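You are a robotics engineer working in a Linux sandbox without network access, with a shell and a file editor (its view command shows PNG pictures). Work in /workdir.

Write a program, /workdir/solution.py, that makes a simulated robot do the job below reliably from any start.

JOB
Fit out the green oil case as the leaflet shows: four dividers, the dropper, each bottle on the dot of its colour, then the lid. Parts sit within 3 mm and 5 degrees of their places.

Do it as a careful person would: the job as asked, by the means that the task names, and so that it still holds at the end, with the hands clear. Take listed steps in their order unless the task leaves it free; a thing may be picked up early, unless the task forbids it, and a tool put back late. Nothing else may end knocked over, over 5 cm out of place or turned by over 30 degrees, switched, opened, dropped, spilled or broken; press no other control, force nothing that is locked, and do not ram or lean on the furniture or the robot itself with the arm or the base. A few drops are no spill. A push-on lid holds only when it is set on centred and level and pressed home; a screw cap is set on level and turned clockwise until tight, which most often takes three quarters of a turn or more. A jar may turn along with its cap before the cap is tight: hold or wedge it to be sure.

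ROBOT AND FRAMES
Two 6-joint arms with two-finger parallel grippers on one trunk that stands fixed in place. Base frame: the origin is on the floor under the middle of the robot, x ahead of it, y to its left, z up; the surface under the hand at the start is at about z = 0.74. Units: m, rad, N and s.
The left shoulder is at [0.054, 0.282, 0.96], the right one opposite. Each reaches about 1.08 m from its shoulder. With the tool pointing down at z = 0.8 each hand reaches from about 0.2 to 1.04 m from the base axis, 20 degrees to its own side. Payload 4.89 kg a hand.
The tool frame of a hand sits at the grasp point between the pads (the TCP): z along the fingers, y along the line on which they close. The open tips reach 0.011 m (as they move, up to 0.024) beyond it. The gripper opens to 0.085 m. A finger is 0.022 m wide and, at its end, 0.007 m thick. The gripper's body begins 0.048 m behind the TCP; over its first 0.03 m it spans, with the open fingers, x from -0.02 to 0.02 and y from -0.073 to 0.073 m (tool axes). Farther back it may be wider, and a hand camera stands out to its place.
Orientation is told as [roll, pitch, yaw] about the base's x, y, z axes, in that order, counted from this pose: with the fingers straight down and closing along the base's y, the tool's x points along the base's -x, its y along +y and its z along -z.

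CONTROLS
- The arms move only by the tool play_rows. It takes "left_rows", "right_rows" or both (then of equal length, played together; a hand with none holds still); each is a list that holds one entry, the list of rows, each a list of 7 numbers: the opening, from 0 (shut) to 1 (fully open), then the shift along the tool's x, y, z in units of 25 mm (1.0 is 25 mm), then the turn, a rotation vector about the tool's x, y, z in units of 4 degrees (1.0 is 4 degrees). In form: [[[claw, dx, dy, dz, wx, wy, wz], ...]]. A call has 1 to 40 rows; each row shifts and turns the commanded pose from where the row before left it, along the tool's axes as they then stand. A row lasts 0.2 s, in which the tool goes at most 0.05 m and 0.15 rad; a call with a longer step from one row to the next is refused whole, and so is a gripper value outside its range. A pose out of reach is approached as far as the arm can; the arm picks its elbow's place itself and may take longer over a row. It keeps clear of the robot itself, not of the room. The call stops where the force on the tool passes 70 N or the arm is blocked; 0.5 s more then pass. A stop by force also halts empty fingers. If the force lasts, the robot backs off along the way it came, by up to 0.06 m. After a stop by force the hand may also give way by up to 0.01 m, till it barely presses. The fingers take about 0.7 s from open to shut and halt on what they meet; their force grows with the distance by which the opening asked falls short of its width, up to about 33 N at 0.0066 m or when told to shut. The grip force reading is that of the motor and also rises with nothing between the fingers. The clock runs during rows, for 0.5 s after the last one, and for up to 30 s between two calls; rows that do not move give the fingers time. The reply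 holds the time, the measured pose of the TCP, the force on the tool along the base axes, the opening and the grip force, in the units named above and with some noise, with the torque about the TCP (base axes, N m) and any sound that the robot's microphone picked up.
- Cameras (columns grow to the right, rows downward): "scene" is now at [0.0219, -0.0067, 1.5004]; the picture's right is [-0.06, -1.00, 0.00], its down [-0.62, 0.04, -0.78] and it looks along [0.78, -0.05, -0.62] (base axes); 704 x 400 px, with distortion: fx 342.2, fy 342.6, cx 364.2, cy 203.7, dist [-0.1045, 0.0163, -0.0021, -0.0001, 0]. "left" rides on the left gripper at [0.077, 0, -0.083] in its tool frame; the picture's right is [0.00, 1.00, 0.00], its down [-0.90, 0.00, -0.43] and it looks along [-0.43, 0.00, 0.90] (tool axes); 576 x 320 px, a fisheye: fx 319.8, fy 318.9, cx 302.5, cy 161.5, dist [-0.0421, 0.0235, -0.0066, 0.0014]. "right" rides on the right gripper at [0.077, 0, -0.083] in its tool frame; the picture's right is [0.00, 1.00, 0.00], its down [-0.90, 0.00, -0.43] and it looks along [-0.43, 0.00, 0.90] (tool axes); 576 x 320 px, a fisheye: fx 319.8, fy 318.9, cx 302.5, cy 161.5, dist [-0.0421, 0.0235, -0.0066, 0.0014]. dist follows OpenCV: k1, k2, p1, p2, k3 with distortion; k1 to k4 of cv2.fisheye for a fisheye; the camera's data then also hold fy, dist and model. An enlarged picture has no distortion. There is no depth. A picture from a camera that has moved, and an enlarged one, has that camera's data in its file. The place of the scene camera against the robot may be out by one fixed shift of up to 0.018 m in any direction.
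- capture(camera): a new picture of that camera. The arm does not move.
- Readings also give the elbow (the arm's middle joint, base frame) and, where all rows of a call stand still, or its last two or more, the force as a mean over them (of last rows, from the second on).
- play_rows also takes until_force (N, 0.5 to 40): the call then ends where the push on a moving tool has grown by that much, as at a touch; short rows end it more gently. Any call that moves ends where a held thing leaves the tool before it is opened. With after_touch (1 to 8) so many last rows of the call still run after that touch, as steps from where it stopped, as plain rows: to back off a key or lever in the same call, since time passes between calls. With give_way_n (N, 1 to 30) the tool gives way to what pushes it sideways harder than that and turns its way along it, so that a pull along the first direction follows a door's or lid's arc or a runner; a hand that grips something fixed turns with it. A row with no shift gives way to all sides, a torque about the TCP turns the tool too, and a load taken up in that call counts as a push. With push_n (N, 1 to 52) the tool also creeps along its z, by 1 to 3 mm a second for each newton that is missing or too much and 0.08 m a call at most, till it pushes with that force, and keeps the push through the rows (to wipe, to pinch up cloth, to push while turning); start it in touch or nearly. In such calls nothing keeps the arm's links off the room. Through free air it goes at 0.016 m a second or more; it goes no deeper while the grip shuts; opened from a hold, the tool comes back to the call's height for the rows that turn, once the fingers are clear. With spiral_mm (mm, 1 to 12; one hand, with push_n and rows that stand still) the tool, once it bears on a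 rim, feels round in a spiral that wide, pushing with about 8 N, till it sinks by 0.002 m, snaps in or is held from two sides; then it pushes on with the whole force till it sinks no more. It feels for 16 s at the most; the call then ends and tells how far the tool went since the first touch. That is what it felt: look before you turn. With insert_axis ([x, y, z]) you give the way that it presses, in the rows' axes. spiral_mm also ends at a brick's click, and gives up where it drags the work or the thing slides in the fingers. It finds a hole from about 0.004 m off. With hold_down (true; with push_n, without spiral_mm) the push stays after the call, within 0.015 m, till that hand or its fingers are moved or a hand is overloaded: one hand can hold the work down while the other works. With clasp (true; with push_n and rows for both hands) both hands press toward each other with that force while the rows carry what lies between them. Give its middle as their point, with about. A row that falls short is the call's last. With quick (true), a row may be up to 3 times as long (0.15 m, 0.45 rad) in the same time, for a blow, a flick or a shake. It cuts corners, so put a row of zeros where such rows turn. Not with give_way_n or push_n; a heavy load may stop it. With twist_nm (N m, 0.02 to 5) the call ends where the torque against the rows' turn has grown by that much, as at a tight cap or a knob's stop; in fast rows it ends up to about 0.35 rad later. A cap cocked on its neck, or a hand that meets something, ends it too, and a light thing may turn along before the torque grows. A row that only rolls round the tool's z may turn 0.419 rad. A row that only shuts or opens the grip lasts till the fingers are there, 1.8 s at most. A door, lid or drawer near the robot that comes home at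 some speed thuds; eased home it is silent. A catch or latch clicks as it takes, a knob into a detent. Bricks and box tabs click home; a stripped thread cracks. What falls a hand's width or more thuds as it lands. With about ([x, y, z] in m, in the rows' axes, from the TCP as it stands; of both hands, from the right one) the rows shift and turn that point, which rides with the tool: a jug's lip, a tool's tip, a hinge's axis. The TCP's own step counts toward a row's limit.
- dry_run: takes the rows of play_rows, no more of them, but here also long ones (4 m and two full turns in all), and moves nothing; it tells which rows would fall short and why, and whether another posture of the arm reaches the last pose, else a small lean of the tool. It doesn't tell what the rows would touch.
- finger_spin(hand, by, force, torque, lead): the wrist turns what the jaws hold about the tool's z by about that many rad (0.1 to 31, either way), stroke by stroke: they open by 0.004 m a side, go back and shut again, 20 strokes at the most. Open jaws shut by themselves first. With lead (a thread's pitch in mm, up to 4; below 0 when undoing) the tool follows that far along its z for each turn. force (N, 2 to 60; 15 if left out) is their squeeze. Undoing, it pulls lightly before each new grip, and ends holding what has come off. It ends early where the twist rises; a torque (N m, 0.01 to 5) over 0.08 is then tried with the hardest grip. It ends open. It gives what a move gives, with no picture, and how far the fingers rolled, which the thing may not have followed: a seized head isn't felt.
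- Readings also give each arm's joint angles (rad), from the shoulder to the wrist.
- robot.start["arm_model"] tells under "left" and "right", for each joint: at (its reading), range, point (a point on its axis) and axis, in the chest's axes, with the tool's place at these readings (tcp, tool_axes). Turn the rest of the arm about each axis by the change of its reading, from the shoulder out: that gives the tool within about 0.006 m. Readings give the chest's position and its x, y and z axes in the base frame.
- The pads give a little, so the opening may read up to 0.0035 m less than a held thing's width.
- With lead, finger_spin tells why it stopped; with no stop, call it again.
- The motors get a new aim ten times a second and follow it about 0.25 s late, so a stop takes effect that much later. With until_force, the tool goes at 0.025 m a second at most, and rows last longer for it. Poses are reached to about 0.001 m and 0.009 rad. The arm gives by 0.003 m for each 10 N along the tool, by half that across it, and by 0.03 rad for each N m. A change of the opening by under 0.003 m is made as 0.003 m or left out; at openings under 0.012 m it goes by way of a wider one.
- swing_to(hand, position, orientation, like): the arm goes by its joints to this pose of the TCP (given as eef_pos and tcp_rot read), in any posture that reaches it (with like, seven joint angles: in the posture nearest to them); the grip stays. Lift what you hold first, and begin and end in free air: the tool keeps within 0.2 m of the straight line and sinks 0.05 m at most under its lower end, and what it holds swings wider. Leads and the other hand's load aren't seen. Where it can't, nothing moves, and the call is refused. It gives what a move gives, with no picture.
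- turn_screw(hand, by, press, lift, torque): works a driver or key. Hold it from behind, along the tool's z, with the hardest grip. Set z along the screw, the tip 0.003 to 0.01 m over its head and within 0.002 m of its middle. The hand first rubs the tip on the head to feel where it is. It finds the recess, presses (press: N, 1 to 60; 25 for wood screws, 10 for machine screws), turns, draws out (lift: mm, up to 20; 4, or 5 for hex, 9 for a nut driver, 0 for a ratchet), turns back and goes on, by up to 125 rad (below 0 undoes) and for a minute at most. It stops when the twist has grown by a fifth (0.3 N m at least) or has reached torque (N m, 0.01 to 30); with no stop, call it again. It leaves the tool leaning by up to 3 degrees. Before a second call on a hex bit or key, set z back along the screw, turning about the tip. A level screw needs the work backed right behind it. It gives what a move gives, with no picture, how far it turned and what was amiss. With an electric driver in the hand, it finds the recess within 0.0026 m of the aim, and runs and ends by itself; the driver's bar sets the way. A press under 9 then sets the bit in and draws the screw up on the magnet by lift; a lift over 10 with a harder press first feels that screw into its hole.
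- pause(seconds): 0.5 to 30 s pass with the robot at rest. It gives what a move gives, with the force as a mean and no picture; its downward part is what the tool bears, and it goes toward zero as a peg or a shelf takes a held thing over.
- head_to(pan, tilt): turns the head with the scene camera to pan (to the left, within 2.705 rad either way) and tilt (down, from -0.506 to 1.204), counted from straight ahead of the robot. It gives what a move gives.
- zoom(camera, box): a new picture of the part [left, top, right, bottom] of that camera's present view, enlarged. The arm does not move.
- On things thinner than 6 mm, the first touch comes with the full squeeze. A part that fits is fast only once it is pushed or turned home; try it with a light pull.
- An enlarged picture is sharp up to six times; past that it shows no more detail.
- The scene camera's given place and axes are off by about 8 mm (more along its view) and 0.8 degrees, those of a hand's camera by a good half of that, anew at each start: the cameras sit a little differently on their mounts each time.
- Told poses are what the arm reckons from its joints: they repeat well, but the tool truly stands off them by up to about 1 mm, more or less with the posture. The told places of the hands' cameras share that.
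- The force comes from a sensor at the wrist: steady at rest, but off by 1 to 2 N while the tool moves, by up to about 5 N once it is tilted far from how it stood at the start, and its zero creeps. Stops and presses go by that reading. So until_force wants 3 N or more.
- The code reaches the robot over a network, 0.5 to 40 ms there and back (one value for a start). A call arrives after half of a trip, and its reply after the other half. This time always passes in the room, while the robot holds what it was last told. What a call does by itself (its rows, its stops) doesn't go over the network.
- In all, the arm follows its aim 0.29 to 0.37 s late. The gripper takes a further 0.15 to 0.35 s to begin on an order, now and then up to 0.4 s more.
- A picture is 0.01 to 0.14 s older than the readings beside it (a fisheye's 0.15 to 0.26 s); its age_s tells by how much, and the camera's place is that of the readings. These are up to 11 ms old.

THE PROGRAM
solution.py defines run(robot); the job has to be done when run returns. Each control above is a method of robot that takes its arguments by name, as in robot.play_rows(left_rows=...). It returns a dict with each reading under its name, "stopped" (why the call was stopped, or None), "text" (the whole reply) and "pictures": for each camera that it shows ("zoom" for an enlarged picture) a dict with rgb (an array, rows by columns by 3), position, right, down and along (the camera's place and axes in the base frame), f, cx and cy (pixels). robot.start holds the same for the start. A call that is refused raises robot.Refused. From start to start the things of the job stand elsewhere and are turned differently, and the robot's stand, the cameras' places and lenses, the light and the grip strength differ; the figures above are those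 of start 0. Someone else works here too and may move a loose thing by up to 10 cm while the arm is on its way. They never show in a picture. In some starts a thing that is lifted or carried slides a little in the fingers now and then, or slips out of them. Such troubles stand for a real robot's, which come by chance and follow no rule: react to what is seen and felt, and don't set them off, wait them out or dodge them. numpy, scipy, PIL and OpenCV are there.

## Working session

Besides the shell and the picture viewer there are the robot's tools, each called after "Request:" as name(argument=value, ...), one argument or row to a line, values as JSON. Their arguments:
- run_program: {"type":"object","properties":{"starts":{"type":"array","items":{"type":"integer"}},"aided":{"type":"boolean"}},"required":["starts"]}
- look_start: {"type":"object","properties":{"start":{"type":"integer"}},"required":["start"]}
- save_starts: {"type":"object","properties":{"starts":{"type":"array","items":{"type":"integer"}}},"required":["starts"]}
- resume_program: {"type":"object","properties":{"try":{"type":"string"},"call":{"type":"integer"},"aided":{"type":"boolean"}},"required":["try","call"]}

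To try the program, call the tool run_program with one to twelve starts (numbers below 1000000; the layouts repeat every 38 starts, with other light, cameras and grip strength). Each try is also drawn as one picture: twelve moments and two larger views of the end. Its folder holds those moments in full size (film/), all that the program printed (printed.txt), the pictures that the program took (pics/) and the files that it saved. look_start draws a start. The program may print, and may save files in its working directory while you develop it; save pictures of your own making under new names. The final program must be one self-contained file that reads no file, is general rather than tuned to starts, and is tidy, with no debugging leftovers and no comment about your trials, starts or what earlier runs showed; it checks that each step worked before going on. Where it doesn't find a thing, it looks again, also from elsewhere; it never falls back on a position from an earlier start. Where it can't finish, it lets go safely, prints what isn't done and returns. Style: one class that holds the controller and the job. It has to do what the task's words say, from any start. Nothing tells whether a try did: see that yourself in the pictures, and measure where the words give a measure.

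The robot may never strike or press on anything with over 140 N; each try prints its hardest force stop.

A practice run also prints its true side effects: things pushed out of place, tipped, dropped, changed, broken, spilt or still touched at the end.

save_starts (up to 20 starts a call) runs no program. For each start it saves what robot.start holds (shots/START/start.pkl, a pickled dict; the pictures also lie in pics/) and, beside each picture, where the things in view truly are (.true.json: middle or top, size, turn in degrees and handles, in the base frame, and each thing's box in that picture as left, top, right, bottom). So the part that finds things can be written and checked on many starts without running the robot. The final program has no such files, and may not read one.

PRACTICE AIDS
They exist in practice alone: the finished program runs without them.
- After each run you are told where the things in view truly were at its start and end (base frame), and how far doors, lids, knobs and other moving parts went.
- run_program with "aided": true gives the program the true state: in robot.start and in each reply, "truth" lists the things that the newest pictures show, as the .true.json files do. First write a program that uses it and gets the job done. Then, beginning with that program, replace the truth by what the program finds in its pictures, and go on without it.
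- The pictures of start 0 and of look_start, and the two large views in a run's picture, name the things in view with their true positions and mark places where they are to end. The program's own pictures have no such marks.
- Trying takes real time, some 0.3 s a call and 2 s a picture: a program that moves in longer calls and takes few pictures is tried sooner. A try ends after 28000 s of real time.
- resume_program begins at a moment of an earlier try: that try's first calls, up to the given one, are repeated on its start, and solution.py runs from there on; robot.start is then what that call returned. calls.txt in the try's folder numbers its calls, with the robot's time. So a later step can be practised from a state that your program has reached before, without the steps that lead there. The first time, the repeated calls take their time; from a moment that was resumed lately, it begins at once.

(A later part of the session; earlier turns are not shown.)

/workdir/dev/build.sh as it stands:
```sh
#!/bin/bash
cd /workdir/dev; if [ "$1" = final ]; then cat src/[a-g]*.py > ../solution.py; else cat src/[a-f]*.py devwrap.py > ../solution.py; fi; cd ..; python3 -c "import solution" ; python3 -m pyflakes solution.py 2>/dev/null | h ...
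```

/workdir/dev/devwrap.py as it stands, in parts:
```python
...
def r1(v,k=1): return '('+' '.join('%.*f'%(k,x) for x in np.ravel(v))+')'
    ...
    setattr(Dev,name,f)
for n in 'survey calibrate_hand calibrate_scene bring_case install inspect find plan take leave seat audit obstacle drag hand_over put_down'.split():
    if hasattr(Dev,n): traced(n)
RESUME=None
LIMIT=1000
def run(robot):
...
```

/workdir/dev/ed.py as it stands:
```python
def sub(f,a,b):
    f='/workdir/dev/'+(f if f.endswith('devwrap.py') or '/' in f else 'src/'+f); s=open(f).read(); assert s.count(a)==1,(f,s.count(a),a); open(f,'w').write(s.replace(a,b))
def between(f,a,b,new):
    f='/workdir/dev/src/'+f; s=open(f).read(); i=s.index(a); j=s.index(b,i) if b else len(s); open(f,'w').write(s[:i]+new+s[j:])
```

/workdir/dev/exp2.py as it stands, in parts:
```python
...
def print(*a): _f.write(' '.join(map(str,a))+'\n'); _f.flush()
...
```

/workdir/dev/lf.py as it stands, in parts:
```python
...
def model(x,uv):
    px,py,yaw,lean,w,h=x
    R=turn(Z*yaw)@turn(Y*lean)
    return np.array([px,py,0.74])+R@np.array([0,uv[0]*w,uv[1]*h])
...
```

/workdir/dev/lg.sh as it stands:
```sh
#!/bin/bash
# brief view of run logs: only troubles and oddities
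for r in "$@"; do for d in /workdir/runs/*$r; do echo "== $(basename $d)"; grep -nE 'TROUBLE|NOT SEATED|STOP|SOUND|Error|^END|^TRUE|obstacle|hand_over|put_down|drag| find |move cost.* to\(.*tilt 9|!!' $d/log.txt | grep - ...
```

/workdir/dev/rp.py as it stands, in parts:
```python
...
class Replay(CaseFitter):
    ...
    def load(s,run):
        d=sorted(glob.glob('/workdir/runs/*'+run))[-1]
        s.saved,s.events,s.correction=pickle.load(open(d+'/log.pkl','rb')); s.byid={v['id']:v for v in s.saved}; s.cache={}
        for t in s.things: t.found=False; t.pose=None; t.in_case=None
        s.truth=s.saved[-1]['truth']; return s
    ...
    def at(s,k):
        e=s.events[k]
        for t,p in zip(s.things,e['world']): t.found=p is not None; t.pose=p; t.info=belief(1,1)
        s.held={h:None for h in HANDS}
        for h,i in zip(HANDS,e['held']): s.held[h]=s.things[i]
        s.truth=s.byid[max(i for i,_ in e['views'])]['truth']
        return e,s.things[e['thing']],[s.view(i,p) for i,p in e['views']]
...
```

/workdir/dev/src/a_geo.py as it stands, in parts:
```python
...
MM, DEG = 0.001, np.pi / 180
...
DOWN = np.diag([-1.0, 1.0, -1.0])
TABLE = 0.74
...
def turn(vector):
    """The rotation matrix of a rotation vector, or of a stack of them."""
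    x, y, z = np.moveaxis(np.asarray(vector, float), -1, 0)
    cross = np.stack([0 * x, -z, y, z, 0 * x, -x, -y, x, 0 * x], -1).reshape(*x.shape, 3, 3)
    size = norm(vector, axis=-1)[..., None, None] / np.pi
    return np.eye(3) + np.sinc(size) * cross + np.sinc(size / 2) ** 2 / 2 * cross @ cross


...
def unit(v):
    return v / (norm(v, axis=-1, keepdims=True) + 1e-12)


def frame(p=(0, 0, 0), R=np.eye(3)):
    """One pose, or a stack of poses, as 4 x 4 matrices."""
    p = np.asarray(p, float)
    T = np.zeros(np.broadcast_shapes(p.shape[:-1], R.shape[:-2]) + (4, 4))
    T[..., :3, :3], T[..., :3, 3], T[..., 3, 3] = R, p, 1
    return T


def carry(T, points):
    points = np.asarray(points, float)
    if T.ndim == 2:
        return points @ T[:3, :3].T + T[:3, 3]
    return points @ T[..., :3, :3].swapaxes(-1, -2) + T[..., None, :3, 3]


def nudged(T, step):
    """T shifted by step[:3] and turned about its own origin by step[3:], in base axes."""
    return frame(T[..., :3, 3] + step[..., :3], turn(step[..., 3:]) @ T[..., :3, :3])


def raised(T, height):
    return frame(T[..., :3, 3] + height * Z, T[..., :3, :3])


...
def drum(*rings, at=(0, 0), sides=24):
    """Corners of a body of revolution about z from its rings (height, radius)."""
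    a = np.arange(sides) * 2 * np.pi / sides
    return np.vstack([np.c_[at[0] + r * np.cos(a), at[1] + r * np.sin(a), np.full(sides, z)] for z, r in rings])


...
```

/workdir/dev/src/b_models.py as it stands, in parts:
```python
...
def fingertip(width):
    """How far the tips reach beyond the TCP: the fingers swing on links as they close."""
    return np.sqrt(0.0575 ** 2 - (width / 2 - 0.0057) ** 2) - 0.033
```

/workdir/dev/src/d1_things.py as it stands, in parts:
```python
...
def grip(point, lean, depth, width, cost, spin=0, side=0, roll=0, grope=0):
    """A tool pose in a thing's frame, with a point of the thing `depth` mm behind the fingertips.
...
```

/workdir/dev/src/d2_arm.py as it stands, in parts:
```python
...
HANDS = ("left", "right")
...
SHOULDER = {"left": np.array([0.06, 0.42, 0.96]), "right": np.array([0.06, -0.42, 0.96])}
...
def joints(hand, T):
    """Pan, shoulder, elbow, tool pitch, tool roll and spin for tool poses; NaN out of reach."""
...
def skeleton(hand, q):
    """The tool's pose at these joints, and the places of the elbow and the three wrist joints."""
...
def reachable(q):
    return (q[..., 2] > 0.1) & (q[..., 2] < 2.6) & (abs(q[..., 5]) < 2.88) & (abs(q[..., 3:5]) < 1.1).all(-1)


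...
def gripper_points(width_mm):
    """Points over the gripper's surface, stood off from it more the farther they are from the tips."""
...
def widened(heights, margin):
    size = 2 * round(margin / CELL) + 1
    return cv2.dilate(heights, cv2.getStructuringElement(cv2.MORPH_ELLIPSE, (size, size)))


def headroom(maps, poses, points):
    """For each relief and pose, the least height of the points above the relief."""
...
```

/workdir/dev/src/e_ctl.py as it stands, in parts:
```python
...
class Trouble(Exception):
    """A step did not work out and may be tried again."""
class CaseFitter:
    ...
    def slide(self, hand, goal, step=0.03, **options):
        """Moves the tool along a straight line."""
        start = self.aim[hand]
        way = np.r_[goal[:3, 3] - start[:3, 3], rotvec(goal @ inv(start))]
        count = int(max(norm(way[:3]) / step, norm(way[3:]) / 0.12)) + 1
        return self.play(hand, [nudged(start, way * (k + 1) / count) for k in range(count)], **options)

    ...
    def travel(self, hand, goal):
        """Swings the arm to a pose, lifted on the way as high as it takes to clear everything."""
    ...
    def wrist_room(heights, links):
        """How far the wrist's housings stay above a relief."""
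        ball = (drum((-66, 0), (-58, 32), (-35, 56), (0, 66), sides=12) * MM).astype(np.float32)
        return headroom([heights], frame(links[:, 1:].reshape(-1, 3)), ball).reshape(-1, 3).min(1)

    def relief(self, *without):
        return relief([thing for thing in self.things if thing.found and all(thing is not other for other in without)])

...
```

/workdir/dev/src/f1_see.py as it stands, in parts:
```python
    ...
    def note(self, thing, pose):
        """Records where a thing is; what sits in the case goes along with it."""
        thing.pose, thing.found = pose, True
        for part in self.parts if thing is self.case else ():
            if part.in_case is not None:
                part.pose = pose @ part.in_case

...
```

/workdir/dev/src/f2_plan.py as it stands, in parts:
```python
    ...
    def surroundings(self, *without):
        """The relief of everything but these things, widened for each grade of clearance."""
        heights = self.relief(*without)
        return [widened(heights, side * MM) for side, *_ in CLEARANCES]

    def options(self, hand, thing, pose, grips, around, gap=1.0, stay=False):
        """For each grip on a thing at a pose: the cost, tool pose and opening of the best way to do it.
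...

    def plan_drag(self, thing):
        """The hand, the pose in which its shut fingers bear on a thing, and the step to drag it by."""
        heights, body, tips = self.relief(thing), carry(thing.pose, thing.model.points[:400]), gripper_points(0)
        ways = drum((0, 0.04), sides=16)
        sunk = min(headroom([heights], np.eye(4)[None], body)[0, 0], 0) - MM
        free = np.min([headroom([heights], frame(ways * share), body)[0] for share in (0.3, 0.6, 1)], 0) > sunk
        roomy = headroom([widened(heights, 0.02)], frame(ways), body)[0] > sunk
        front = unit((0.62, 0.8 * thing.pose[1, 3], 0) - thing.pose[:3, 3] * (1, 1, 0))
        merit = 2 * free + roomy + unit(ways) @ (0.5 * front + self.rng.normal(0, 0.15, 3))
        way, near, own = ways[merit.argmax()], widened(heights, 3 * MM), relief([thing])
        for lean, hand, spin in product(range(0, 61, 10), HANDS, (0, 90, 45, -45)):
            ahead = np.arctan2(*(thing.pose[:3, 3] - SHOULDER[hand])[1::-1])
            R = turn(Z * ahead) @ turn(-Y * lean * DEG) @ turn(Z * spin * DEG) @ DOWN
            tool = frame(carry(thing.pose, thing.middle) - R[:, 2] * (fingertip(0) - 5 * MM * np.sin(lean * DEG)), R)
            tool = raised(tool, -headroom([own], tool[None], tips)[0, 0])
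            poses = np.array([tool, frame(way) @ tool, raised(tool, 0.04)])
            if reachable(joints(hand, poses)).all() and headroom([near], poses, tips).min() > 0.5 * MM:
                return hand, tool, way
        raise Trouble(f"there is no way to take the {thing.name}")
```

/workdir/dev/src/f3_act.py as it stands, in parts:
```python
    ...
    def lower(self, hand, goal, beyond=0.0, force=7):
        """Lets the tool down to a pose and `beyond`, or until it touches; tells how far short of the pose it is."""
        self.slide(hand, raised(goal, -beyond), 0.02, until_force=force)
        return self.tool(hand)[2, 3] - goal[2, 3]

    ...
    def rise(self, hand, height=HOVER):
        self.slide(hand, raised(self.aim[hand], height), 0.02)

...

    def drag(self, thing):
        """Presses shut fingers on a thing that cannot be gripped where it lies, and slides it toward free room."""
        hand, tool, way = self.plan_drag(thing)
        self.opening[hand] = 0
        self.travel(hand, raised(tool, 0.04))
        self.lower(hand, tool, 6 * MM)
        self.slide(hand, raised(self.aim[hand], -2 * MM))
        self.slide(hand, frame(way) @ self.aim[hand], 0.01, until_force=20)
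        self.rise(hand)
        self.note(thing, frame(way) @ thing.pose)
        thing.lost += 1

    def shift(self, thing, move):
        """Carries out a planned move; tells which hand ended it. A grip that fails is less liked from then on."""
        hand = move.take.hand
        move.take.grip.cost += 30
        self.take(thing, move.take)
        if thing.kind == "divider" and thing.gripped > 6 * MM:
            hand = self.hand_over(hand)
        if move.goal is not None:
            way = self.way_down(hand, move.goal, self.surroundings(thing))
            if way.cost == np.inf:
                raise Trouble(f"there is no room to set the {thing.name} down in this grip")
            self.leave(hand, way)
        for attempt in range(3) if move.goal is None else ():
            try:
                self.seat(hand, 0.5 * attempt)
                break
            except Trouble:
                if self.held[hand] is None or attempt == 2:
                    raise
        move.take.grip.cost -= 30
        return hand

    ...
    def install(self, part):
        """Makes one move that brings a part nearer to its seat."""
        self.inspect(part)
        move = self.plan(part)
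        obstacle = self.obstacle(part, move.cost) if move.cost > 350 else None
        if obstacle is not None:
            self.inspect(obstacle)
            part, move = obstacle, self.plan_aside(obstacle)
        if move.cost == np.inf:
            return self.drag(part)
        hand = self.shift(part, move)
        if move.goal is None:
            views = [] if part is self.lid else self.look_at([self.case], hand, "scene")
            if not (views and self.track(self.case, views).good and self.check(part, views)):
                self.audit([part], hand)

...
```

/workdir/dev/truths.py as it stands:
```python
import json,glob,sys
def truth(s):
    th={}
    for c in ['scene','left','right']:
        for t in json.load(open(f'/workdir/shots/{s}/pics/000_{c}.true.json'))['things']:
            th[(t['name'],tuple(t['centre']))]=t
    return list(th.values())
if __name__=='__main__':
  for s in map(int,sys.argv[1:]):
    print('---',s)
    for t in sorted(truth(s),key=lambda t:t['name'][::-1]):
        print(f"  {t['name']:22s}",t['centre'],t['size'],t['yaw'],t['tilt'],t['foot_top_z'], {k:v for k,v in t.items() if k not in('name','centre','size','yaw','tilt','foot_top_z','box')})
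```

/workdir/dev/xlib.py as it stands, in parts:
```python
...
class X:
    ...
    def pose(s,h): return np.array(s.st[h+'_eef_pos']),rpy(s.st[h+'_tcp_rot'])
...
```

View /workdir/runs/018_start49/pics/000_scene.png

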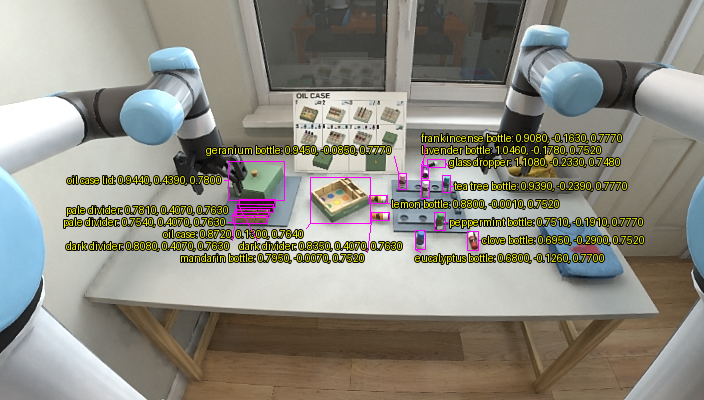

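```bash
cd /workdir; ls runs/017_start49/pics | wc -l; ls runs/017_start49/pics | sed -n 60,100p | tr '\n' ' '; python3 dev/truths.py 11; python3 - <<'E'
import sys; sys.path.insert(0,'dev')
from truths import truth
for s in range(38):
    for t in truth(s):
        if 'dropper' in t['name']: print(s,t['centre'],t['yaw'],t['foot_top_z'])
E
```

```text
234
066_zoom.png 081_zoom.json 081_zoom.png 084_zoom.json 084_zoom.png 086_zoom.json 086_zoom.png 088_zoom.json 088_zoom.png 091_zoom.json 091_zoom.png 101_zoom.json 101_zoom.png 102_zoom.json 102_zoom.png 112_zoom.json 112_zoom.png 113_zoom.json 113_zoom.png 115_zoom.json 115_zoom.png 117_zoom.json 117_zoom.png 120_zoom.json 120_zoom.png 128_zoom.json 128_zoom.png 129_zoom.json 129_zoom.png 138_zoom.json 138_zoom.png 139_zoom.json 139_zoom.png 141_zoom.json 141_zoom.png 143_zoom.json 143_zoom.png 145_zoom.json 145_zoom.png 155_zoom.json 155_zoom.png --- 11
  oil case lid           [0.944, 0.439, 0.78] [0.153, 0.141, 0.065] 169.0 0 [0.748, 0.813] {}
  tea tree bottle        [0.939, -0.239, 0.777] [0.025, 0.025, 0.059] 120.0 0 [0.748, 0.807] {}
  frankincense bottle    [0.908, -0.163, 0.777] [0.025, 0.025, 0.059] 38.0 0 [0.748, 0.807] {}
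  clove bottle           [0.695, -0.29, 0.752] [0.025, 0.025, 0.059] -93.0 90 [0.738, 0.767] {}
  geranium bottle        [0.945, -0.085, 0.777] [0.025, 0.025, 0.059] -104.0 0 [0.748, 0.807] {}
  mandarin bottle        [0.795, -0.007, 0.752] [0.025, 0.025, 0.059] -1.0 90 [0.735, 0.77] {}
  lemon bottle           [0.88, -0.001, 0.752] [0.025, 0.025, 0.059] 175.0 90 [0.735, 0.77] {}
  lavender bottle        [1.046, -0.178, 0.752] [0.025, 0.025, 0.059] 87.0 90 [0.735, 0.77] {}
  eucalyptus bottle      [0.68, -0.126, 0.77] [0.025, 0.025, 0.059] 25.0 0 [0.74, 0.799] {}
  peppermint bottle      [0.751, -0.191, 0.777] [0.025, 0.025, 0.059] 44.0 0 [0.748, 0.807] {}
  oil case               [0.872, 0.13, 0.764] [0.153, 0.141, 0.048] -52.0 0 [0.74, 0.788] {}
  pale divider           [0.781, 0.407, 0.763] [0.11, 0.003, 0.03] -90.0 0 [0.748, 0.778] {}
  pale divider           [0.754, 0.407, 0.763] [0.11, 0.003, 0.03] -90.0 0 [0.748, 0.778] {}
  dark divider           [0.835, 0.407, 0.763] [0.122, 0.003, 0.03] -90.0 0 [0.748, 0.778] {}
  dark divider           [0.808, 0.407, 0.763] [0.122, 0.003, 0.03] -90.0 0 [0.748, 0.778] {}
  glass dropper          [1.108, -0.233, 0.748] [0.016, 0.092, 0.016] -149.0 163 [0.738, 0.758] {}
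0 [0.974, -0.424, 0.756] 79.0 [0.747, 0.765]
1 [0.961, -0.35, 0.748] 6.0 [0.739, 0.757]
2 [0.815, -0.315, 0.762] -90.0 [0.754, 0.77]
3 [0.822, -0.325, 0.764] -23.0 [0.755, 0.773]
4 [0.865, -0.415, 0.762] -90.0 [0.754, 0.77]
5 [0.818, -0.148, 0.757] 178.0 [0.733, 0.781]
6 [0.732, -0.473, 0.756] -32.0 [0.745, 0.767]
7 [0.912, -0.358, 0.757] -161.0 [0.746, 0.768]
8 [0.935, -0.232, 0.764] 9.0 [0.755, 0.773]
9 [0.754, -0.399, 0.756] 18.0 [0.748, 0.764]
10 [0.986, -0.415, 0.748] 47.0 [0.737, 0.759]
11 [1.108, -0.233, 0.748] -149.0 [0.738, 0.758]
12 [0.823, -0.407, 0.764] -176.0 [0.755, 0.773]
13 [0.758, -0.33, 0.756] 160.0 [0.747, 0.765]
14 [0.748, -0.373, 0.748] 76.0 [0.737, 0.759]
15 [0.773, -0.29, 0.756] 178.0 [0.748, 0.764]
16 [0.896, -0.341, 0.751] 158.0 [0.738, 0.765]
17 [0.801, -0.356, 0.751] -7.0 [0.733, 0.769]
18 [0.864, -0.186, 0.756] -8.0 [0.747, 0.765]
19 [0.817, -0.364, 0.762] -91.0 [0.754, 0.77]
20 [0.882, -0.26, 0.764] -167.0 [0.755, 0.773]
21 [0.787, -0.086, 0.748] -102.0 [0.739, 0.757]
22 [0.762, -0.429, 0.756] -129.0 [0.748, 0.764]
23 [0.91, -0.133, 0.761] 88.0 [0.75, 0.772]
24 [0.878, -0.463, 0.748] 117.0 [0.737, 0.759]
25 [0.859, -0.165, 0.757] 32.0 [0.742, 0.772]
26 [0.918, -0.402, 0.748] 141.0 [0.737, 0.759]
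27 [0.9, -0.275, 0.756] 1.0 [0.747, 0.765]
28 [0.837, -0.496, 0.748] -51.0 [0.737, 0.759]
29 [0.743, -0.485, 0.756] -103.0 [0.747, 0.765]
30 [0.883, -0.388, 0.764] -7.0 [0.755, 0.773]
31 [0.952, -0.449, 0.756] 122.0 [0.745, 0.767]
32 [0.751, -0.503, 0.748] -102.0 [0.737, 0.759]
33 [0.772, -0.414, 0.748] -68.0 [0.737, 0.759]
34 [0.886, -0.397, 0.756] 154.0 [0.745, 0.767]
35 [0.959, -0.164, 0.748] 15.0 [0.737, 0.759]
36 [0.94, -0.325, 0.764] 23.0 [0.755, 0.773]
37 [0.802, -0.337, 0.756] -173.0 [0.745, 0.767]
```

```bash
cd /workdir; cat dev/mont.py; ls runs/017_start49/pics/*.png | tail -30 | tr '\n' ' '; sed -n 300,345p runs/017_start49/calls.txt | cut -c1-150
```

```text
import sys
from PIL import Image
def mont(files,out,cols=2,scale=1):
    ims=[Image.open(f) if isinstance(f,str) else Image.fromarray(f) for f in files]
    if scale!=1: ims=[i.resize((int(i.width*scale),int(i.height*scale)),Image.LANCZOS) for i in ims]
    w=max(i.width for i in ims);h=max(i.height for i in ims)
    W=Image.new('RGB',(w*cols,h*((len(ims)+cols-1)//cols)))
    for k,i in enumerate(ims): W.paste(i,((k%cols)*w,(k//cols)*h))
    W.save(out)
if __name__=='__main__':
    mont(sys.argv[4:],sys.argv[1],int(sys.argv[2]),float(sys.argv[3]))
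runs/017_start49/pics/298_zoom.png runs/017_start49/pics/301_zoom.png runs/017_start49/pics/303_zoom.png runs/017_start49/pics/305_zoom.png runs/017_start49/pics/312_zoom.png runs/017_start49/pics/314_zoom.png runs/017_start49/pics/317_zoom.png runs/017_start49/pics/319_zoom.png runs/017_start49/pics/326_zoom.png runs/017_start49/pics/328_zoom.png runs/017_start49/pics/336_zoom.png runs/017_start49/pics/338_zoom.png runs/017_start49/pics/340_zoom.png runs/017_start49/pics/342_zoom.png runs/017_start49/pics/350_zoom.png runs/017_start49/pics/352_zoom.png runs/017_start49/pics/354_zoom.png runs/017_start49/pics/356_zoom.png runs/017_start49/pics/363_zoom.png runs/017_start49/pics/365_zoom.png runs/017_start49/pics/368_zoom.png runs/017_start49/pics/370_zoom.png runs/017_start49/pics/377_zoom.png runs/017_start49/pics/379_zoom.png runs/017_start49/pics/381_zoom.png runs/017_start49/pics/383_zoom.png runs/017_start49/pics/391_zoom.png runs/017_start49/pics/393_zoom.png runs/017_start49/pics/395_zoom.png runs/017_start49/pics/397_zoom.png 300 623.1 s play_rows
301 623.2 s zoom
302 627.4 s play_rows
303 630.2 s play_rows
304 631.5 s play_rows
305 634.1 s play_rows
306 636.0 s play_rows
307 638.2 s play_rows
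308 638.2 s zoom
309 641.6 s play_rows
310 641.6 s zoom
311 647.2 s play_rows
312 647.2 s zoom
313 650.5 s play_rows
314 650.6 s zoom
315 654.8 s play_rows
316 657.5 s play_rows
317 658.8 s play_rows
318 661.4 s play_rows
319 663.3 s play_rows
320 665.7 s play_rows
321 665.8 s zoom
322 669.1 s play_rows
323 669.1 s zoom
324 674.8 s play_rows
325 674.8 s zoom
326 678.1 s play_rows
327 678.2 s zoom
328 682.3 s play_rows
329 685.1 s play_rows
330 686.4 s play_rows
331 689.1 s play_rows
332 691.0 s play_rows
333 693.6 s play_rows
334 693.6 s zoom
335 697.0 s play_rows
336 697.0 s zoom
337 702.7 s play_rows
338 702.7 s zoom
339 706.0 s play_rows
340 706.1 s zoom
341 710.1 s play_rows
342 712.7 s play_rows
343 714.0 s play_rows
344 716.7 s play_rows
345 718.5 s play_rows
```

```bash
cd /workdir; P=runs/017_start49/pics; python3 dev/mont.py view/a.png 2 0.8 $P/395_zoom.png $P/397_zoom.png $P/391_zoom.png runs/017_start49/film/11_751s.png
```

```text
(no output)
```

View /workdir/view/a.png

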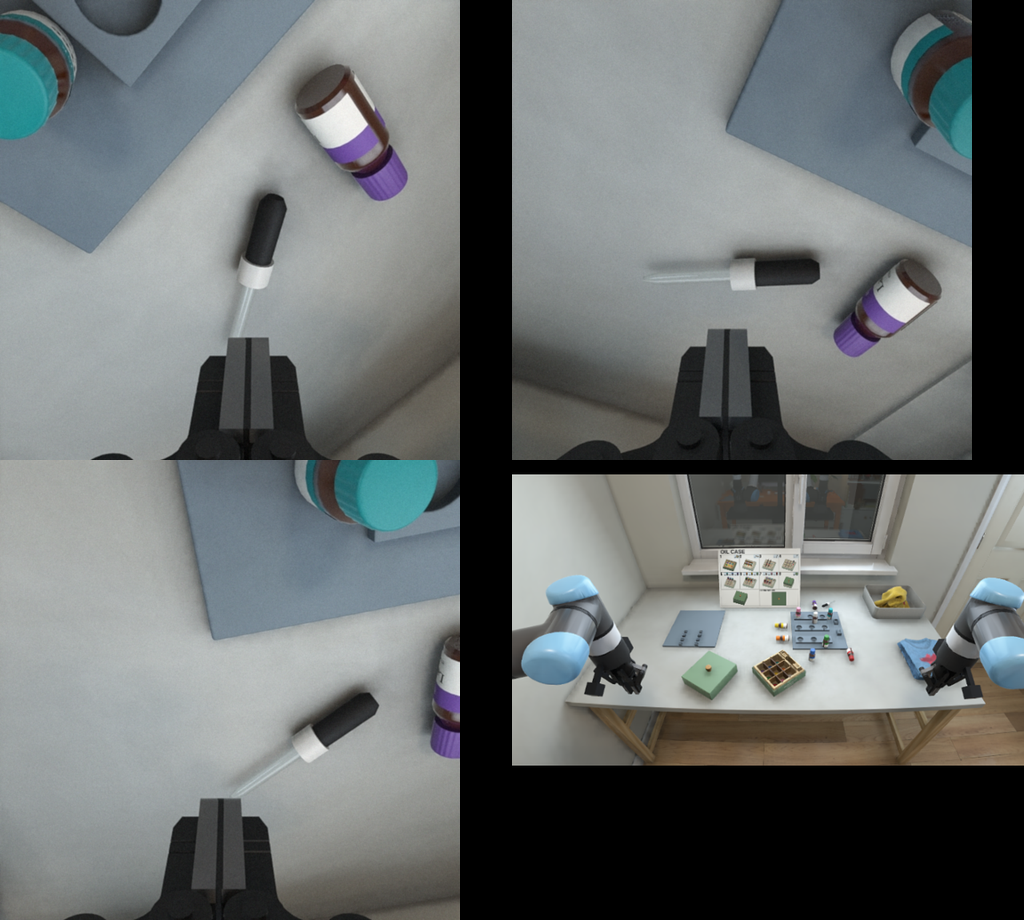

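```bash
cd /workdir; cat dev/ed.py dev/resume.py dev/rp.py dev/hv.py; cat dev/off.py | head -60
```

```text
def sub(f,a,b):
    f='/workdir/dev/'+(f if f.endswith('devwrap.py') or '/' in f else 'src/'+f); s=open(f).read(); assert s.count(a)==1,(f,s.count(a),a); open(f,'w').write(s.replace(a,b))
def between(f,a,b,new):
    f='/workdir/dev/src/'+f; s=open(f).read(); i=s.index(a); j=s.index(b,i) if b else len(s); open(f,'w').write(s[:i]+new+s[j:])
"""resume.py RUN CALL: builds a dev solution that carries on from that call (hands must be empty)"""
import sys,pickle,glob,base64,os
saved,events,corr=pickle.load(open(sorted(glob.glob('/workdir/runs/*'+sys.argv[1]))[-1]+'/log.pkl','rb')); n=int(sys.argv[2])
world=[None]*19
for e in events:
    if max(i for i,_ in e['views'])>n: break
    world=[w if w is not None else o for w,o in zip(e['world'],world)]
    if e['good'] and e['by'] in('track','check','measure_held') and e['thing']<19: world[e['thing']]=e['pose']
blob=base64.b64encode(pickle.dumps(([None if w is None else w.tolist() for w in world],{k:v.tolist() for k,v in corr.items()}),2)).decode()
os.system('/workdir/dev/build.sh'); s=open('/workdir/solution.py').read().replace('RESUME=None','RESUME=%r'%blob); open('/workdir/solution.py','w').write(s)
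"""offline replay of logged views"""
import glob,sys,time,pickle,os
exec(compile(''.join(open(f).read() for f in sorted(glob.glob('/workdir/dev/src/[a-f]*.py'))),'src','exec'))
from mont import mont
NAMES=dict(lavender='purple',eucalyptus='blue',tea='teal',peppermint='green',lemon='yellow',mandarin='orange',clove='red',geranium='pink',frankincense='white')
_START=pickle.load(open('/workdir/shots/0/start.pkl','rb'))
def r1(v,k=1): return '('+' '.join('%.*f'%(k,x) for x in np.ravel(v))+')'
class Replay(CaseFitter):
    def __init__(s): super().__init__(SimpleNamespace(start=_START))
    def load(s,run):
        d=sorted(glob.glob('/workdir/runs/*'+run))[-1]
        s.saved,s.events,s.correction=pickle.load(open(d+'/log.pkl','rb')); s.byid={v['id']:v for v in s.saved}; s.cache={}
        for t in s.things: t.found=False; t.pose=None; t.in_case=None
        s.truth=s.saved[-1]['truth']; return s
    def view(s,id,pose=None):
        p=s.byid[id]
        if id not in s.cache:
            rgb=cv2.imdecode(p['png'],1)
            v=SimpleNamespace(id=id,rgb=rgb,camera=p['camera'],image=(rgb/p['white']).astype(np.float32),f=p['f'],centre=p['centre'],told=p['told'],carrier=p['carrier'],blockers=[])
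            for h in HANDS:
                solids=[solid(c) for c in gripper_parts(p['widths'][h])]
                v.blockers.append((solids[3:]+(solids[:2]+HOUSING)*(h!=v.camera),p['tools'][h],0.8*MM))
                if p['held'][h]: v.blockers.append((s.things[p['held'][h][0]].model.solids,p['held'][h][1],MM))
                if h!=v.camera: v.blockers.append((arm_solids(h,p['tools'][h]),np.eye(4),0.0))
            read_colours(v,s.densities,s.likely); s.cache[id]=v
        v=s.cache[id]
        if pose is None: s.correct(v)
        else: v.pose=pose
        return v
    def at(s,k):
        e=s.events[k]
        for t,p in zip(s.things,e['world']): t.found=p is not None; t.pose=p; t.info=belief(1,1)
        s.held={h:None for h in HANDS}
        for h,i in zip(HANDS,e['held']): s.held[h]=s.things[i]
        s.truth=s.byid[max(i for i,_ in e['views'])]['truth']
        return e,s.things[e['thing']],[s.view(i,p) for i,p in e['views']]
    def redo(s,k):
        e,t,vs=s.at(k); return t,vs,s.measure(t,e['guess'],e['trust'],vs,e['reach'],*e.get('lit',()))
    def err(s,thing,pose):
        c=carry(pose,{'case':(0.012,0,0.024),'lid':(0,0,0.0325)}.get(thing.name,(0,0,0)))
        tr=[t for t in s.truth if t['name']==thing.name]
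        if not tr: return 0,'at'+r1(c,3)
        t=min(tr,key=lambda t:norm(c-t['centre'])); e=(c-t['centre'])/MM
        tilt=angle(pose[:3,2],Z)/DEG; tilt=abs(90-tilt) if thing.name=='dropper' else tilt
        return norm(e),'err%s%s tilt %.1f/%d'%(r1(e),' !!' if norm(e)>3 else '',tilt,t['tilt'])
    def fs(s,t,f): return t.name+(': none' if f is None else ' %s s%.2f c%.2f n%d %s'%('ok' if f.good else 'BAD',f.support,f.colour,f.count,s.err(t,f.pose)[1]))
def draw(view,marks,scale=1):
    im=cv2.resize(view.rgb,None,fx=scale,fy=scale,interpolation=cv2.INTER_CUBIC)
    for m in marks:
        if m is None: continue
        for p,w in zip(m.pixels,getattr(m,'weight',np.ones(len(m.pixels)))):
            cv2.circle(im,tuple(np.round(((p+0.5)*scale-0.5)*16).astype(int).tolist()),14,(0,255,0) if w>0.4 else (255,0,0),-1,cv2.LINE_AA,4)
    return im
def show(vs,f,out='/workdir/view/a.png',most=6,crop=True):
    ims=[]
    for v,m in sorted([(v,m) for v,m in zip(vs,f.marks) if m],key=lambda x:-len(x[1].pixels))[:most]:
        lo,hi=m.pixels.min(0),m.pixels.max(0); c=(lo+hi)/2; r=max((hi-lo).max()*0.65,40); k=200/r
        im=cv2.warpAffine(v.rgb,np.array([[k,0,200-k*c[0]],[0,k,200-k*c[1]]]),(400,400),flags=cv2.INTER_CUBIC)
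        for p,w in zip(m.pixels,m.weight): cv2.circle(im,tuple(np.round(((p-c)*k+200)*16).astype(int).tolist()),16,(0,255,0) if w>0.4 else (255,0,0),-1,cv2.LINE_AA,4)
        cv2.putText(im,'%d %s'%(v.id,v.camera),(4,14),0,0.5,(255,255,0),1); ims.append(im)
    if out and ims: mont(ims,out,min(3,len(ims)))
    return ims
if __name__=='__main__':
    s=Replay().load(sys.argv[1]); ims=[]
    for k in map(int,sys.argv[2:]):
        t,vs,f=s.redo(k); print(k,s.events[k]['by'],s.fs(t,f)); ims+=show(vs,f,None,6 if len(sys.argv)==3 else 3)
    mont(ims,'/workdir/view/a.png',min(len(ims),4 if len(ims)>6 else 3))
"""hv.py RUN k... : shows full views of fits, and each view's own fit"""
from rp import *
s=Replay().load(sys.argv[1]); ims=[]
for k in map(int,sys.argv[2:]):
    t,vs,f=s.redo(k); e=s.events[k]; print(k,e['by'],'guess',s.err(t,e['guess'])[1],'|',s.fs(t,f))
    for v,m in zip(vs,f.marks):
        g=s.measure(t,e['guess'],e['trust'],[v],e['reach']); print('    ',v.camera,s.fs(t,g))
        ims+=[cv2.resize(i,(640,640)) for i in show([v],SimpleNamespace(marks=[m]),None)]
mont(ims,'/workdir/view/a.png',min(len(ims),2 if len(ims)<5 else 3))
"""offline harness"""
import glob,sys,time,pickle
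_src=''.join(open(f).read() for f in sorted(glob.glob('/workdir/dev/src/[a-c]_*.py')))
exec(compile(_src,'src','exec'))
from dlog import load
from mont import mont
SETS=sorted(glob.glob('/workdir/runs/00[67]_start*'),key=lambda d:int(d.split('start')[1]))
CAST={}; DENS=material_densities()
def mkview(p,corr=np.eye(4)):
    R=Rotation.from_matrix(np.array([p['right'],p['down'],p['along']]).T).as_matrix()
    told=frame(p['position'],R); tool=p.get('tool',np.eye(4)) if p['cam']!='scene' else np.eye(4)
    w=table_colour(p['rgb'],CAST.get(p['cam'],np.ones(3))); im=(p['rgb']/w).astype(np.float32)
    v=SimpleNamespace(told=told,tool=tool,carrier=tool,pose=tool@corr@inv(tool)@told,f=p['f'],centre=np.array([p['cx'],p['cy']]),image=im,rgb=p['rgb'],cam=p['cam'],tag=p['tag'],blockers=[])
    if 'width' in p: v.blockers=[([solid(c) for c in gripper_parts(p['width'])[3:]],p['tool'],0.003)]
    v.white=w
    if DENS is not None: read_colours(v,DENS)
    return v
def truepose(t):
    R=turn(Z*t['yaw']*DEG); c=np.array(t['centre'])
    if t['name']=='oil case': return frame(c-R@[0.012,0,0.024],R)
    if 'lid' in t['name']: return frame(c-Z*0.0325,R)
    return frame(c,R)
def draw(view,marks,scale=1):
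    im=cv2.resize(view.rgb,None,fx=scale,fy=scale,interpolation=cv2.INTER_CUBIC)
    for m in marks:
        if m is None: continue
        for p,w in zip(m.pixels,getattr(m,'weight',np.ones(len(m.pixels)))):
            cv2.circle(im,tuple(np.round(((p+0.5)*scale-0.5)*16).astype(int).tolist()),16,(0,255,0) if w>0.4 else (255,0,0),-1,cv2.LINE_AA,4)
    return im
def wire(im,view,solids,pose,col=(255,255,0),scale=1):
    for b in solids:
        px,d=project(view,carry(pose,b.corners))
        if d.min()>0.012: cv2.polylines(im,[cv2.convexHull(((px+0.5)*scale*16).astype(np.int32))],True,col,1,cv2.LINE_AA,4)
    return im

COL=dict(lavender='purple',eucalyptus='blue',tea='teal',peppermint='green',lemon='yellow',mandarin='orange',clove='red',geranium='pink',frankincense='white')
GROUND=([solid(box((0,2000),(-1000,1000),(-50,0)))],frame(Z*TABLE),0.7*MM)
def views_of(d,tags=None):
    L,T=load(d); cal=pickle.load(open('/workdir/dev/cal.pkl','rb'))[d]; CAST.clear()
    for c in ('left','right','scene'):
        for p in [p for p in L if p['cam']==c and p['tag'] in ('overz','scene')][:1]*3:
            w=table_colour(p['rgb'],CAST.get(c,np.ones(3))); CAST[c]=w/w.mean()
    return [mkview(p,cal[p['cam']][0]) for p in L if p['tag'] not in ('scene','over') and (tags is None or p['tag'] in tags)],T
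```

```bash
cd /workdir/dev; cat > /tmp/e.py <<'E'
from ed import *
between('f2_plan.py','    def plan_drag(',None,'''    def plan_push(self, thing):
        """The hand, a pose with its shut fingers low beside a thing, and the step that shoves it toward free room."""
        heights, own, body = self.relief(thing), relief([thing]), carry(thing.pose, thing.model.points[:400])
        near, hull, ways = widened(heights, 3 * MM), gripper_points(0)[::2], drum((0, 0.055), sides=16)
        sunk = min(headroom([heights], np.eye(4)[None], body)[0, 0], 0) - MM
        free = np.min([headroom([heights], frame(ways * share), body)[0] for share in (0.2, 0.4, 0.6)], 0) > sunk
        roomy = headroom([widened(heights, 0.015)], frame(0.6 * ways), body)[0] > sunk
        front = unit((0.62, 0.8 * thing.pose[1, 3], 0) - thing.pose[:3, 3] * (1, 1, 0))
        merit = 1.5 * free + 0.5 * roomy + unit(ways) @ (front + self.rng.normal(0, 0.15, 3))
        pushes = []
        for hand in HANDS:
            k = self.rng.integers(len(ways), size=4000)
            heading, lean, spin, gap = self.rng.uniform((-0.4, 0, -3, 0.2), (0.4, 1.1, 3, 0.7), (len(k), 4)).T[..., None]
            ahead = np.arctan2(*(thing.pose[:3, 3] - SHOULDER[hand])[1::-1])
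            R = turn(Z * (ahead + heading)) @ turn(-Y * lean) @ turn(Z * spin) @ DOWN
            tips = self.rng.choice(body, len(k)) * (1, 1, 0) + TABLE * Z - gap * ways[k]
            tools = frame(tips - R[..., 2] * fingertip(0), R)
            fit = reachable(joints(hand, tools)) & reachable(joints(hand, frame(ways[k]) @ tools))
            k, tools = k[fit][:700], tools[fit][:700]
            lift = MM - np.min([headroom([near], frame(ways[k] * share) @ tools, hull)[0] for share in (0, 0.3, 0.6, 1)], 0)
            tools = raised(tools, lift[:, None])
            q = joints(hand, tools)
            fit = reachable(q) & reachable(joints(hand, raised(tools, 0.04))) & (headroom([widened(own, 3 * MM)], tools, hull)[0] > 0)
            fit[fit] = self.wrist_room(near, skeleton(hand, q[fit])[1]) > 0.01
            bite = sum(headroom([own], frame(ways[k] * share) @ tools, hull[hull[:, 2] > 0])[0] < -MM for share in (0.3, 0.45, 0.6, 0.75))
            pushes += [(merit[k[i]] + 0.4 * bite[i] - 40 * lift[i], hand, tools[i], ways[k[i]]) for i in np.flatnonzero(fit & (bite > 0))]
        if not pushes:
            raise Trouble(f"there is no way to take the {thing.name}")
        return max(pushes, key=lambda push: push[0])[1:]
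''')
between('f3_act.py','    def drag(','    def shift(','''    def push(self, thing):
        """Shoves a thing that cannot be gripped where it lies toward free room."""
        hand, tool, way = self.plan_push(thing)
        self.opening[hand] = 0
        self.travel(hand, raised(tool, 0.04))
        if self.lower(hand, tool, 0.0, 5) > 0:
            self.rise(hand, MM)
        self.slide(hand, frame(way) @ self.aim[hand], 0.01, until_force=15)
        self.rise(hand, 0.04)
        self.note(thing, frame(way / 2) @ thing.pose)
        thing.lost += 1

''')
sub('f3_act.py','return self.drag(part)','return self.push(part)')
sub('devwrap.py','obstacle drag','obstacle push')
E
python3 /tmp/e.py; sed -i 's/|drag|/| push |/' lg.sh
cat > /tmp/t.py <<'E'
from rp import *
s=Replay().load('017_start49')
e,t,vs=s.at(251); t=s.dropper; t.pose=s.events[250]['pose']; t.found=True
for i in range(6):
    t0=time.time(); h,tool,way=s.plan_push(t)
    print(h,r1(carry(inv(t.pose),carry(tool,Z*fingertip(0)))/MM),r1(carry(tool,Z*fingertip(0))[2]/MM-740),r1(way/MM),r1(joints(h,tool)/DEG,0),time.time()-t0)
print(t.pose[:3,2])
# which poses can be gripped
P=t.pose
for x in (1.1,1.08,1.06,1.04):
    row=[]
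    for yaw in range(-90,91,15):
        t.pose=frame((x,-0.26,0.748),turn(Z*yaw*DEG)@turn(-Y*90*DEG))
        around=s.surroundings(t)
        row.append(min(w.cost for w in s.options('right',t,t.pose,t.grips,around)))
    print(x,r1(row,0))
E
OMP_NUM_THREADS=1 PYTHONPATH=. python3 /tmp/t.py
```

```text
Traceback (most recent call last):
  File "/tmp/e.py", line 1, in <module>
    from ed import *
ModuleNotFoundError: No module named 'ed'
Traceback (most recent call last):
  File "/tmp/t.py", line 1, in <module>
    from rp import *
  File "/workdir/dev/rp.py", line 3, in <module>
    exec(compile(''.join(open(f).read() for f in sorted(glob.glob('/workdir/dev/src/[a-f]*.py'))),'src','exec'))
    ~~~~^^^^^^^^^^^^^^^^^^^^^^^^^^^^^^^^^^^^^^^^^^^^^^^^^^^^^^^^^^^^^^^^^^^^^^^^^^^^^^^^^^^^^^^^^^^^^^^^^^^^^^^^
  File "src", line 6, in <module>
ModuleNotFoundError: No module named 'cv2'
```

```bash
cd /workdir/dev; cat > py <<'E'
#!/bin/bash
cd /workdir/dev; OMP_NUM_THREADS=1 PYTHONPATH=/workdir/dev:$PYTHONPATH exec python3 "$@"
E
chmod +x py; ./py /tmp/e.py; ./py /tmp/t.py
```

```text
right (17.1 0.7 2.8) (8.9) (21.0 50.8 0.0) (-2 81 34 -45 17 -136) 0.2273731231689453
right (10.5 -0.2 -26.9) (7.4) (0.0 55.0 0.0) (0 85 25 -47 5 -106) 0.19506287574768066
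right (23.5 -0.5 -8.5) (7.8) (21.0 50.8 0.0) (-4 82 32 -41 22 -129) 0.1965785026550293
right (20.5 -1.2 -5.0) (7.0) (21.0 50.8 0.0) (-2 81 34 -45 18 -114) 0.19669222831726074
right (-27.1 8.6 35.1) (16.0) (-21.0 -50.8 0.0) (3 90 13 -45 11 150) 0.20103240013122559
right (-27.2 10.2 41.5) (17.6) (-21.0 -50.8 0.0) (6 89 19 -52 -1 -153) 0.20923614501953125
[-0.51086283  0.85955904  0.0133199 ]
1.1 (inf inf inf inf 52 54 inf 11 14 29 inf inf inf)
1.08 (inf inf inf inf 38 49 inf 11 13 16 inf inf inf)
1.06 (inf inf inf inf 34 21 13 9 13 15 26 inf inf)
1.04 (inf inf inf inf 26 14 6 8 10 13 17 inf inf)
```

```bash
cd /workdir/dev; cat > /tmp/e.py <<'E'
from ed import *
between('f2_plan.py','    def plan_push(',None,'''    def pushes(self, hand, thing, around):
        """Random ways to set the shut fingers low beside a thing and run them into it, each with its likely outcome."""
        own, hull, count = relief([thing]), gripper_points(0)[::2], 6000
        course, heading, lean, spin, gap = self.rng.uniform((-np.pi, -0.4, 0, -3, 0.2), (np.pi, 0.4, 1.1, 3, 0.7), (count, 5)).T[..., None]
        ways = turn(Z * course) @ (0.055 * X)
        R = turn(Z * (np.arctan2(*(thing.pose[:3, 3] - SHOULDER[hand])[1::-1]) + heading)) @ turn(-Y * lean) @ turn(Z * spin) @ DOWN
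        spots = carry(thing.pose, self.rng.choice(thing.model.corners, (count, 2)).mean(1)) * (1, 1, 0) + TABLE * Z
        tools = frame(spots - gap * ways - R[..., 2] * fingertip(0), R)
        some = np.flatnonzero(reachable(joints(hand, tools)) & reachable(joints(hand, frame(ways) @ tools)))[:800]
        paths = np.array([frame(ways[some] * share) @ tools[some] for share in (0, 0.2, 0.4, 0.6, 0.8, 1)])
        paths = raised(paths, MM - np.min([headroom([around[2]], poses, hull)[0] for poses in paths], 0)[:, None])
        q = joints(hand, paths[0])
        fit = reachable(q) & reachable(joints(hand, raised(paths[0], 0.04))) & (headroom([widened(own, 3 * MM)], paths[0], hull)[0] > 0)
        fit[fit] = self.wrist_room(around[0], skeleton(hand, q[fit])[1]) > 0.01
        bite = np.mean([headroom([own], poses, hull[hull[:, 2] > 0])[0] < -MM for poses in paths[1:]], 0)
        for k, tool in list(zip(some, paths[0]))[:0] + [(some[i], paths[0, i]) for i in np.flatnonzero(fit & (bite > 0.3))[:40]]:
            step, inertia = ways[k] * (1 - gap[k]), thing.size ** 2 / 3
            arm = np.cross(spots[k] - thing.pose[:3, 3], unit(step))[2]
            yield SimpleNamespace(hand=hand, tool=tool, way=ways[k],
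                                  outcome=nudged(thing.pose, np.r_[step * inertia, 0, 0, arm * norm(step)] / (inertia + arm ** 2)))

    def plan_push(self, thing):
        """The push that most likely lets a thing be gripped, or else brings it toward the front."""
        around, body = self.surroundings(thing), thing.model.points[:400]
        sunk = min(headroom(around[-1:], thing.pose[None], body)[0, 0], 0) - MM

        def cost(push):
            takes = [way.cost + way.grip.cost for way in self.options(push.hand, thing, push.outcome, thing.grips, around)]
            blocked = headroom(around[-1:], push.outcome[None], body)[0, 0] < sunk
            return min(*takes, 400) + 400 * blocked + 3000 * norm(push.outcome[:2, 3] - (0.62, 0))

        push = min((push for hand in HANDS for push in self.pushes(hand, thing, around)), key=cost, default=None)
        if push is None:
            raise Trouble(f"there is no way to take the {thing.name}")
        return push
''')
sub('f2_plan.py','''        for k, tool in list(zip(some, paths[0]))[:0] + [(some[i], paths[0, i]) for i in np.flatnonzero(fit & (bite > 0.3))[:40]]:
''','''        fit &= bite > 0.3
        for k, tool in zip(some[fit][:40], paths[0, fit]):
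''')
between('f3_act.py','        hand, tool, way = self.plan_push','    def shift(','''        push = self.plan_push(thing)
        hand = push.hand
        self.opening[hand] = 0
        self.travel(hand, raised(push.tool, 0.04))
        if self.lower(hand, push.tool, 0.0, 5) > 0:
            self.rise(hand, MM)
        self.slide(hand, frame(push.way) @ self.aim[hand], 0.01, until_force=15)
        self.rise(hand, 0.04)
        self.note(thing, push.outcome)
        thing.lost += 1

''')
E
./py /tmp/e.py
cat > /tmp/t.py <<'E'
from rp import *
s=Replay().load('017_start49')
e,t,vs=s.at(251); t=s.dropper; t.pose=s.events[250]['pose']; t.found=True
for i in range(6):
    t0=time.time(); p=s.plan_push(t); h,tool,way=p.hand,p.tool,p.way
    print(h,r1(carry(inv(t.pose),carry(tool,Z*fingertip(0)))/MM),r1(carry(tool,Z*fingertip(0))[2]/MM-740),r1(way/MM),r1(joints(h,tool)/DEG,0),r1(p.outcome[:3,3],3),r1(p.outcome[:3,2],2),time.time()-t0)
E
./py /tmp/t.py
```

```text
right (-21.8 9.5 19.9) (16.8) (-51.3 -20.0 0.0) (3 89 19 -51 5 158) (1.089 -0.240 0.748) (-0.91 0.40 0.01) 0.4957714080810547
right (6.1 12.9 -17.5) (20.5) (-15.6 52.7 0.0) (-0 84 29 -50 9 -49) (1.098 -0.199 0.748) (-0.46 0.89 0.01) 0.3475022315979004
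right (7.6 2.6 -23.7) (10.2) (-10.6 54.0 0.0) (-5 90 12 -39 25 115) (1.102 -0.203 0.748) (-0.54 0.84 0.01) 0.3719511032104492
right (6.1 14.1 -9.8) (21.8) (-9.2 54.2 0.0) (-2 84 27 -45 18 145) (1.101 -0.193 0.748) (-0.43 0.90 0.01) 0.42189502716064453
right (15.7 7.2 -13.2) (15.1) (-4.5 54.8 0.0) (-1 82 33 -48 11 -146) (1.105 -0.204 0.748) (-0.22 0.97 0.01) 0.46469593048095703
right (13.6 1.5 -16.2) (9.4) (-10.3 54.0 0.0) (-3 89 10 -33 19 -59) (1.102 -0.206 0.748) (-0.27 0.96 0.01) 0.5565307140350342
```

```bash
cd /workdir/dev; sed -i 's/^LIMIT=1000/LIMIT=130/' devwrap.py; ./py resume.py 017_start49 182; sed -i 's/^LIMIT=130/LIMIT=1000/' devwrap.py; sed -n 178,190p ../runs/017_start49/calls.txt
```

```text
1834 solution.py
178 350.1 s play_rows
179 353.0 s play_rows
180 354.9 s play_rows
181 356.7 s play_rows
182 356.8 s zoom
183 356.9 s zoom
184 362.4 s play_rows
185 367.5 s play_rows
186 367.6 s zoom
187 370.9 s play_rows
188 370.9 s zoom
189 374.9 s play_rows
190 377.9 s play_rows
```

Request:
resume_program(
  try="017_start49",
  call=182,
  aided=true,
)

```text
start 49: the program ran to its end; ended at 621 s after 165 calls; force stops 0; side effects: none; picture: runs/019_start49/film.png
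truly, at the start (base frame, m): oil case middle [0.872, 0.13, 0.764], turned -52.0 degrees; pale divider middle [0.781, 0.407, 0.763], turned -90.0 degrees; dark divider middle [0.835, 0.407, 0.763], turned -90.0 degrees; pale divider middle [0.754, 0.407, 0.763], turned -90.0 degrees; dark divider middle [0.808, 0.407, 0.763], turned -90.0 degrees; glass dropper middle [1.108, -0.233, 0.748], turned -149.0 degrees; lavender bottle middle [1.046, -0.178, 0.752], turned 87.0 degrees; eucalyptus bottle middle [0.68, -0.126, 0.77], turned 25.0 degrees; tea tree bottle middle [0.939, -0.239, 0.777], turned 120.0 degrees; peppermint bottle middle [0.751, -0.191, 0.777], turned 44.0 degrees; lemon bottle middle [0.88, -0.001, 0.752], turned 175.0 degrees; mandarin bottle middle [0.795, -0.007, 0.752], turned -1.0 degrees; clove bottle middle [0.695, -0.29, 0.752], turned -93.0 degrees; geranium bottle middle [0.945, -0.085, 0.777], turned -104.0 degrees; frankincense bottle middle [0.908, -0.163, 0.777], turned 38.0 degrees; oil case lid middle [0.944, 0.439, 0.78], turned 169.0 degrees
truly, at the end (base frame, m): oil case middle [0.607, 0.012, 0.764], turned -53.0 degrees; pale divider middle [0.584, 0.009, 0.761], turned 127.0 degrees; dark divider middle [0.588, 0.035, 0.761], turned 37.0 degrees; pale divider middle [0.616, 0.033, 0.761], turned 127.0 degrees; dark divider middle [0.61, 0.007, 0.761], turned -143.0 degrees; glass dropper middle [1.108, -0.233, 0.748], turned -149.0 degrees; lavender bottle middle [1.046, -0.178, 0.752], turned 87.0 degrees; eucalyptus bottle middle [0.68, -0.126, 0.77], turned 25.0 degrees; tea tree bottle middle [0.939, -0.239, 0.777], turned 120.0 degrees; peppermint bottle middle [0.751, -0.191, 0.777], turned 44.0 degrees;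 lemon bottle middle [0.88, -0.001, 0.752], turned 175.0 degrees; mandarin bottle middle [0.795, -0.007, 0.752], turned -1.0 degrees; clove bottle middle [0.695, -0.29, 0.752], turned -93.0 degrees; geranium bottle middle [0.945, -0.085, 0.777], turned -104.0 degrees; frankincense bottle middle [0.908, -0.163, 0.777], turned 38.0 degrees; oil case lid middle [0.587, 0.271, 0.772], turned 150.0 degrees
Not in place: dropper, teal bottle, blue bottle, purple bottle, orange bottle, yellow bottle, green bottle, white bottle, pink bottle, red bottle, lid. Last trouble: the dark divider is nowhere to be seen.
```

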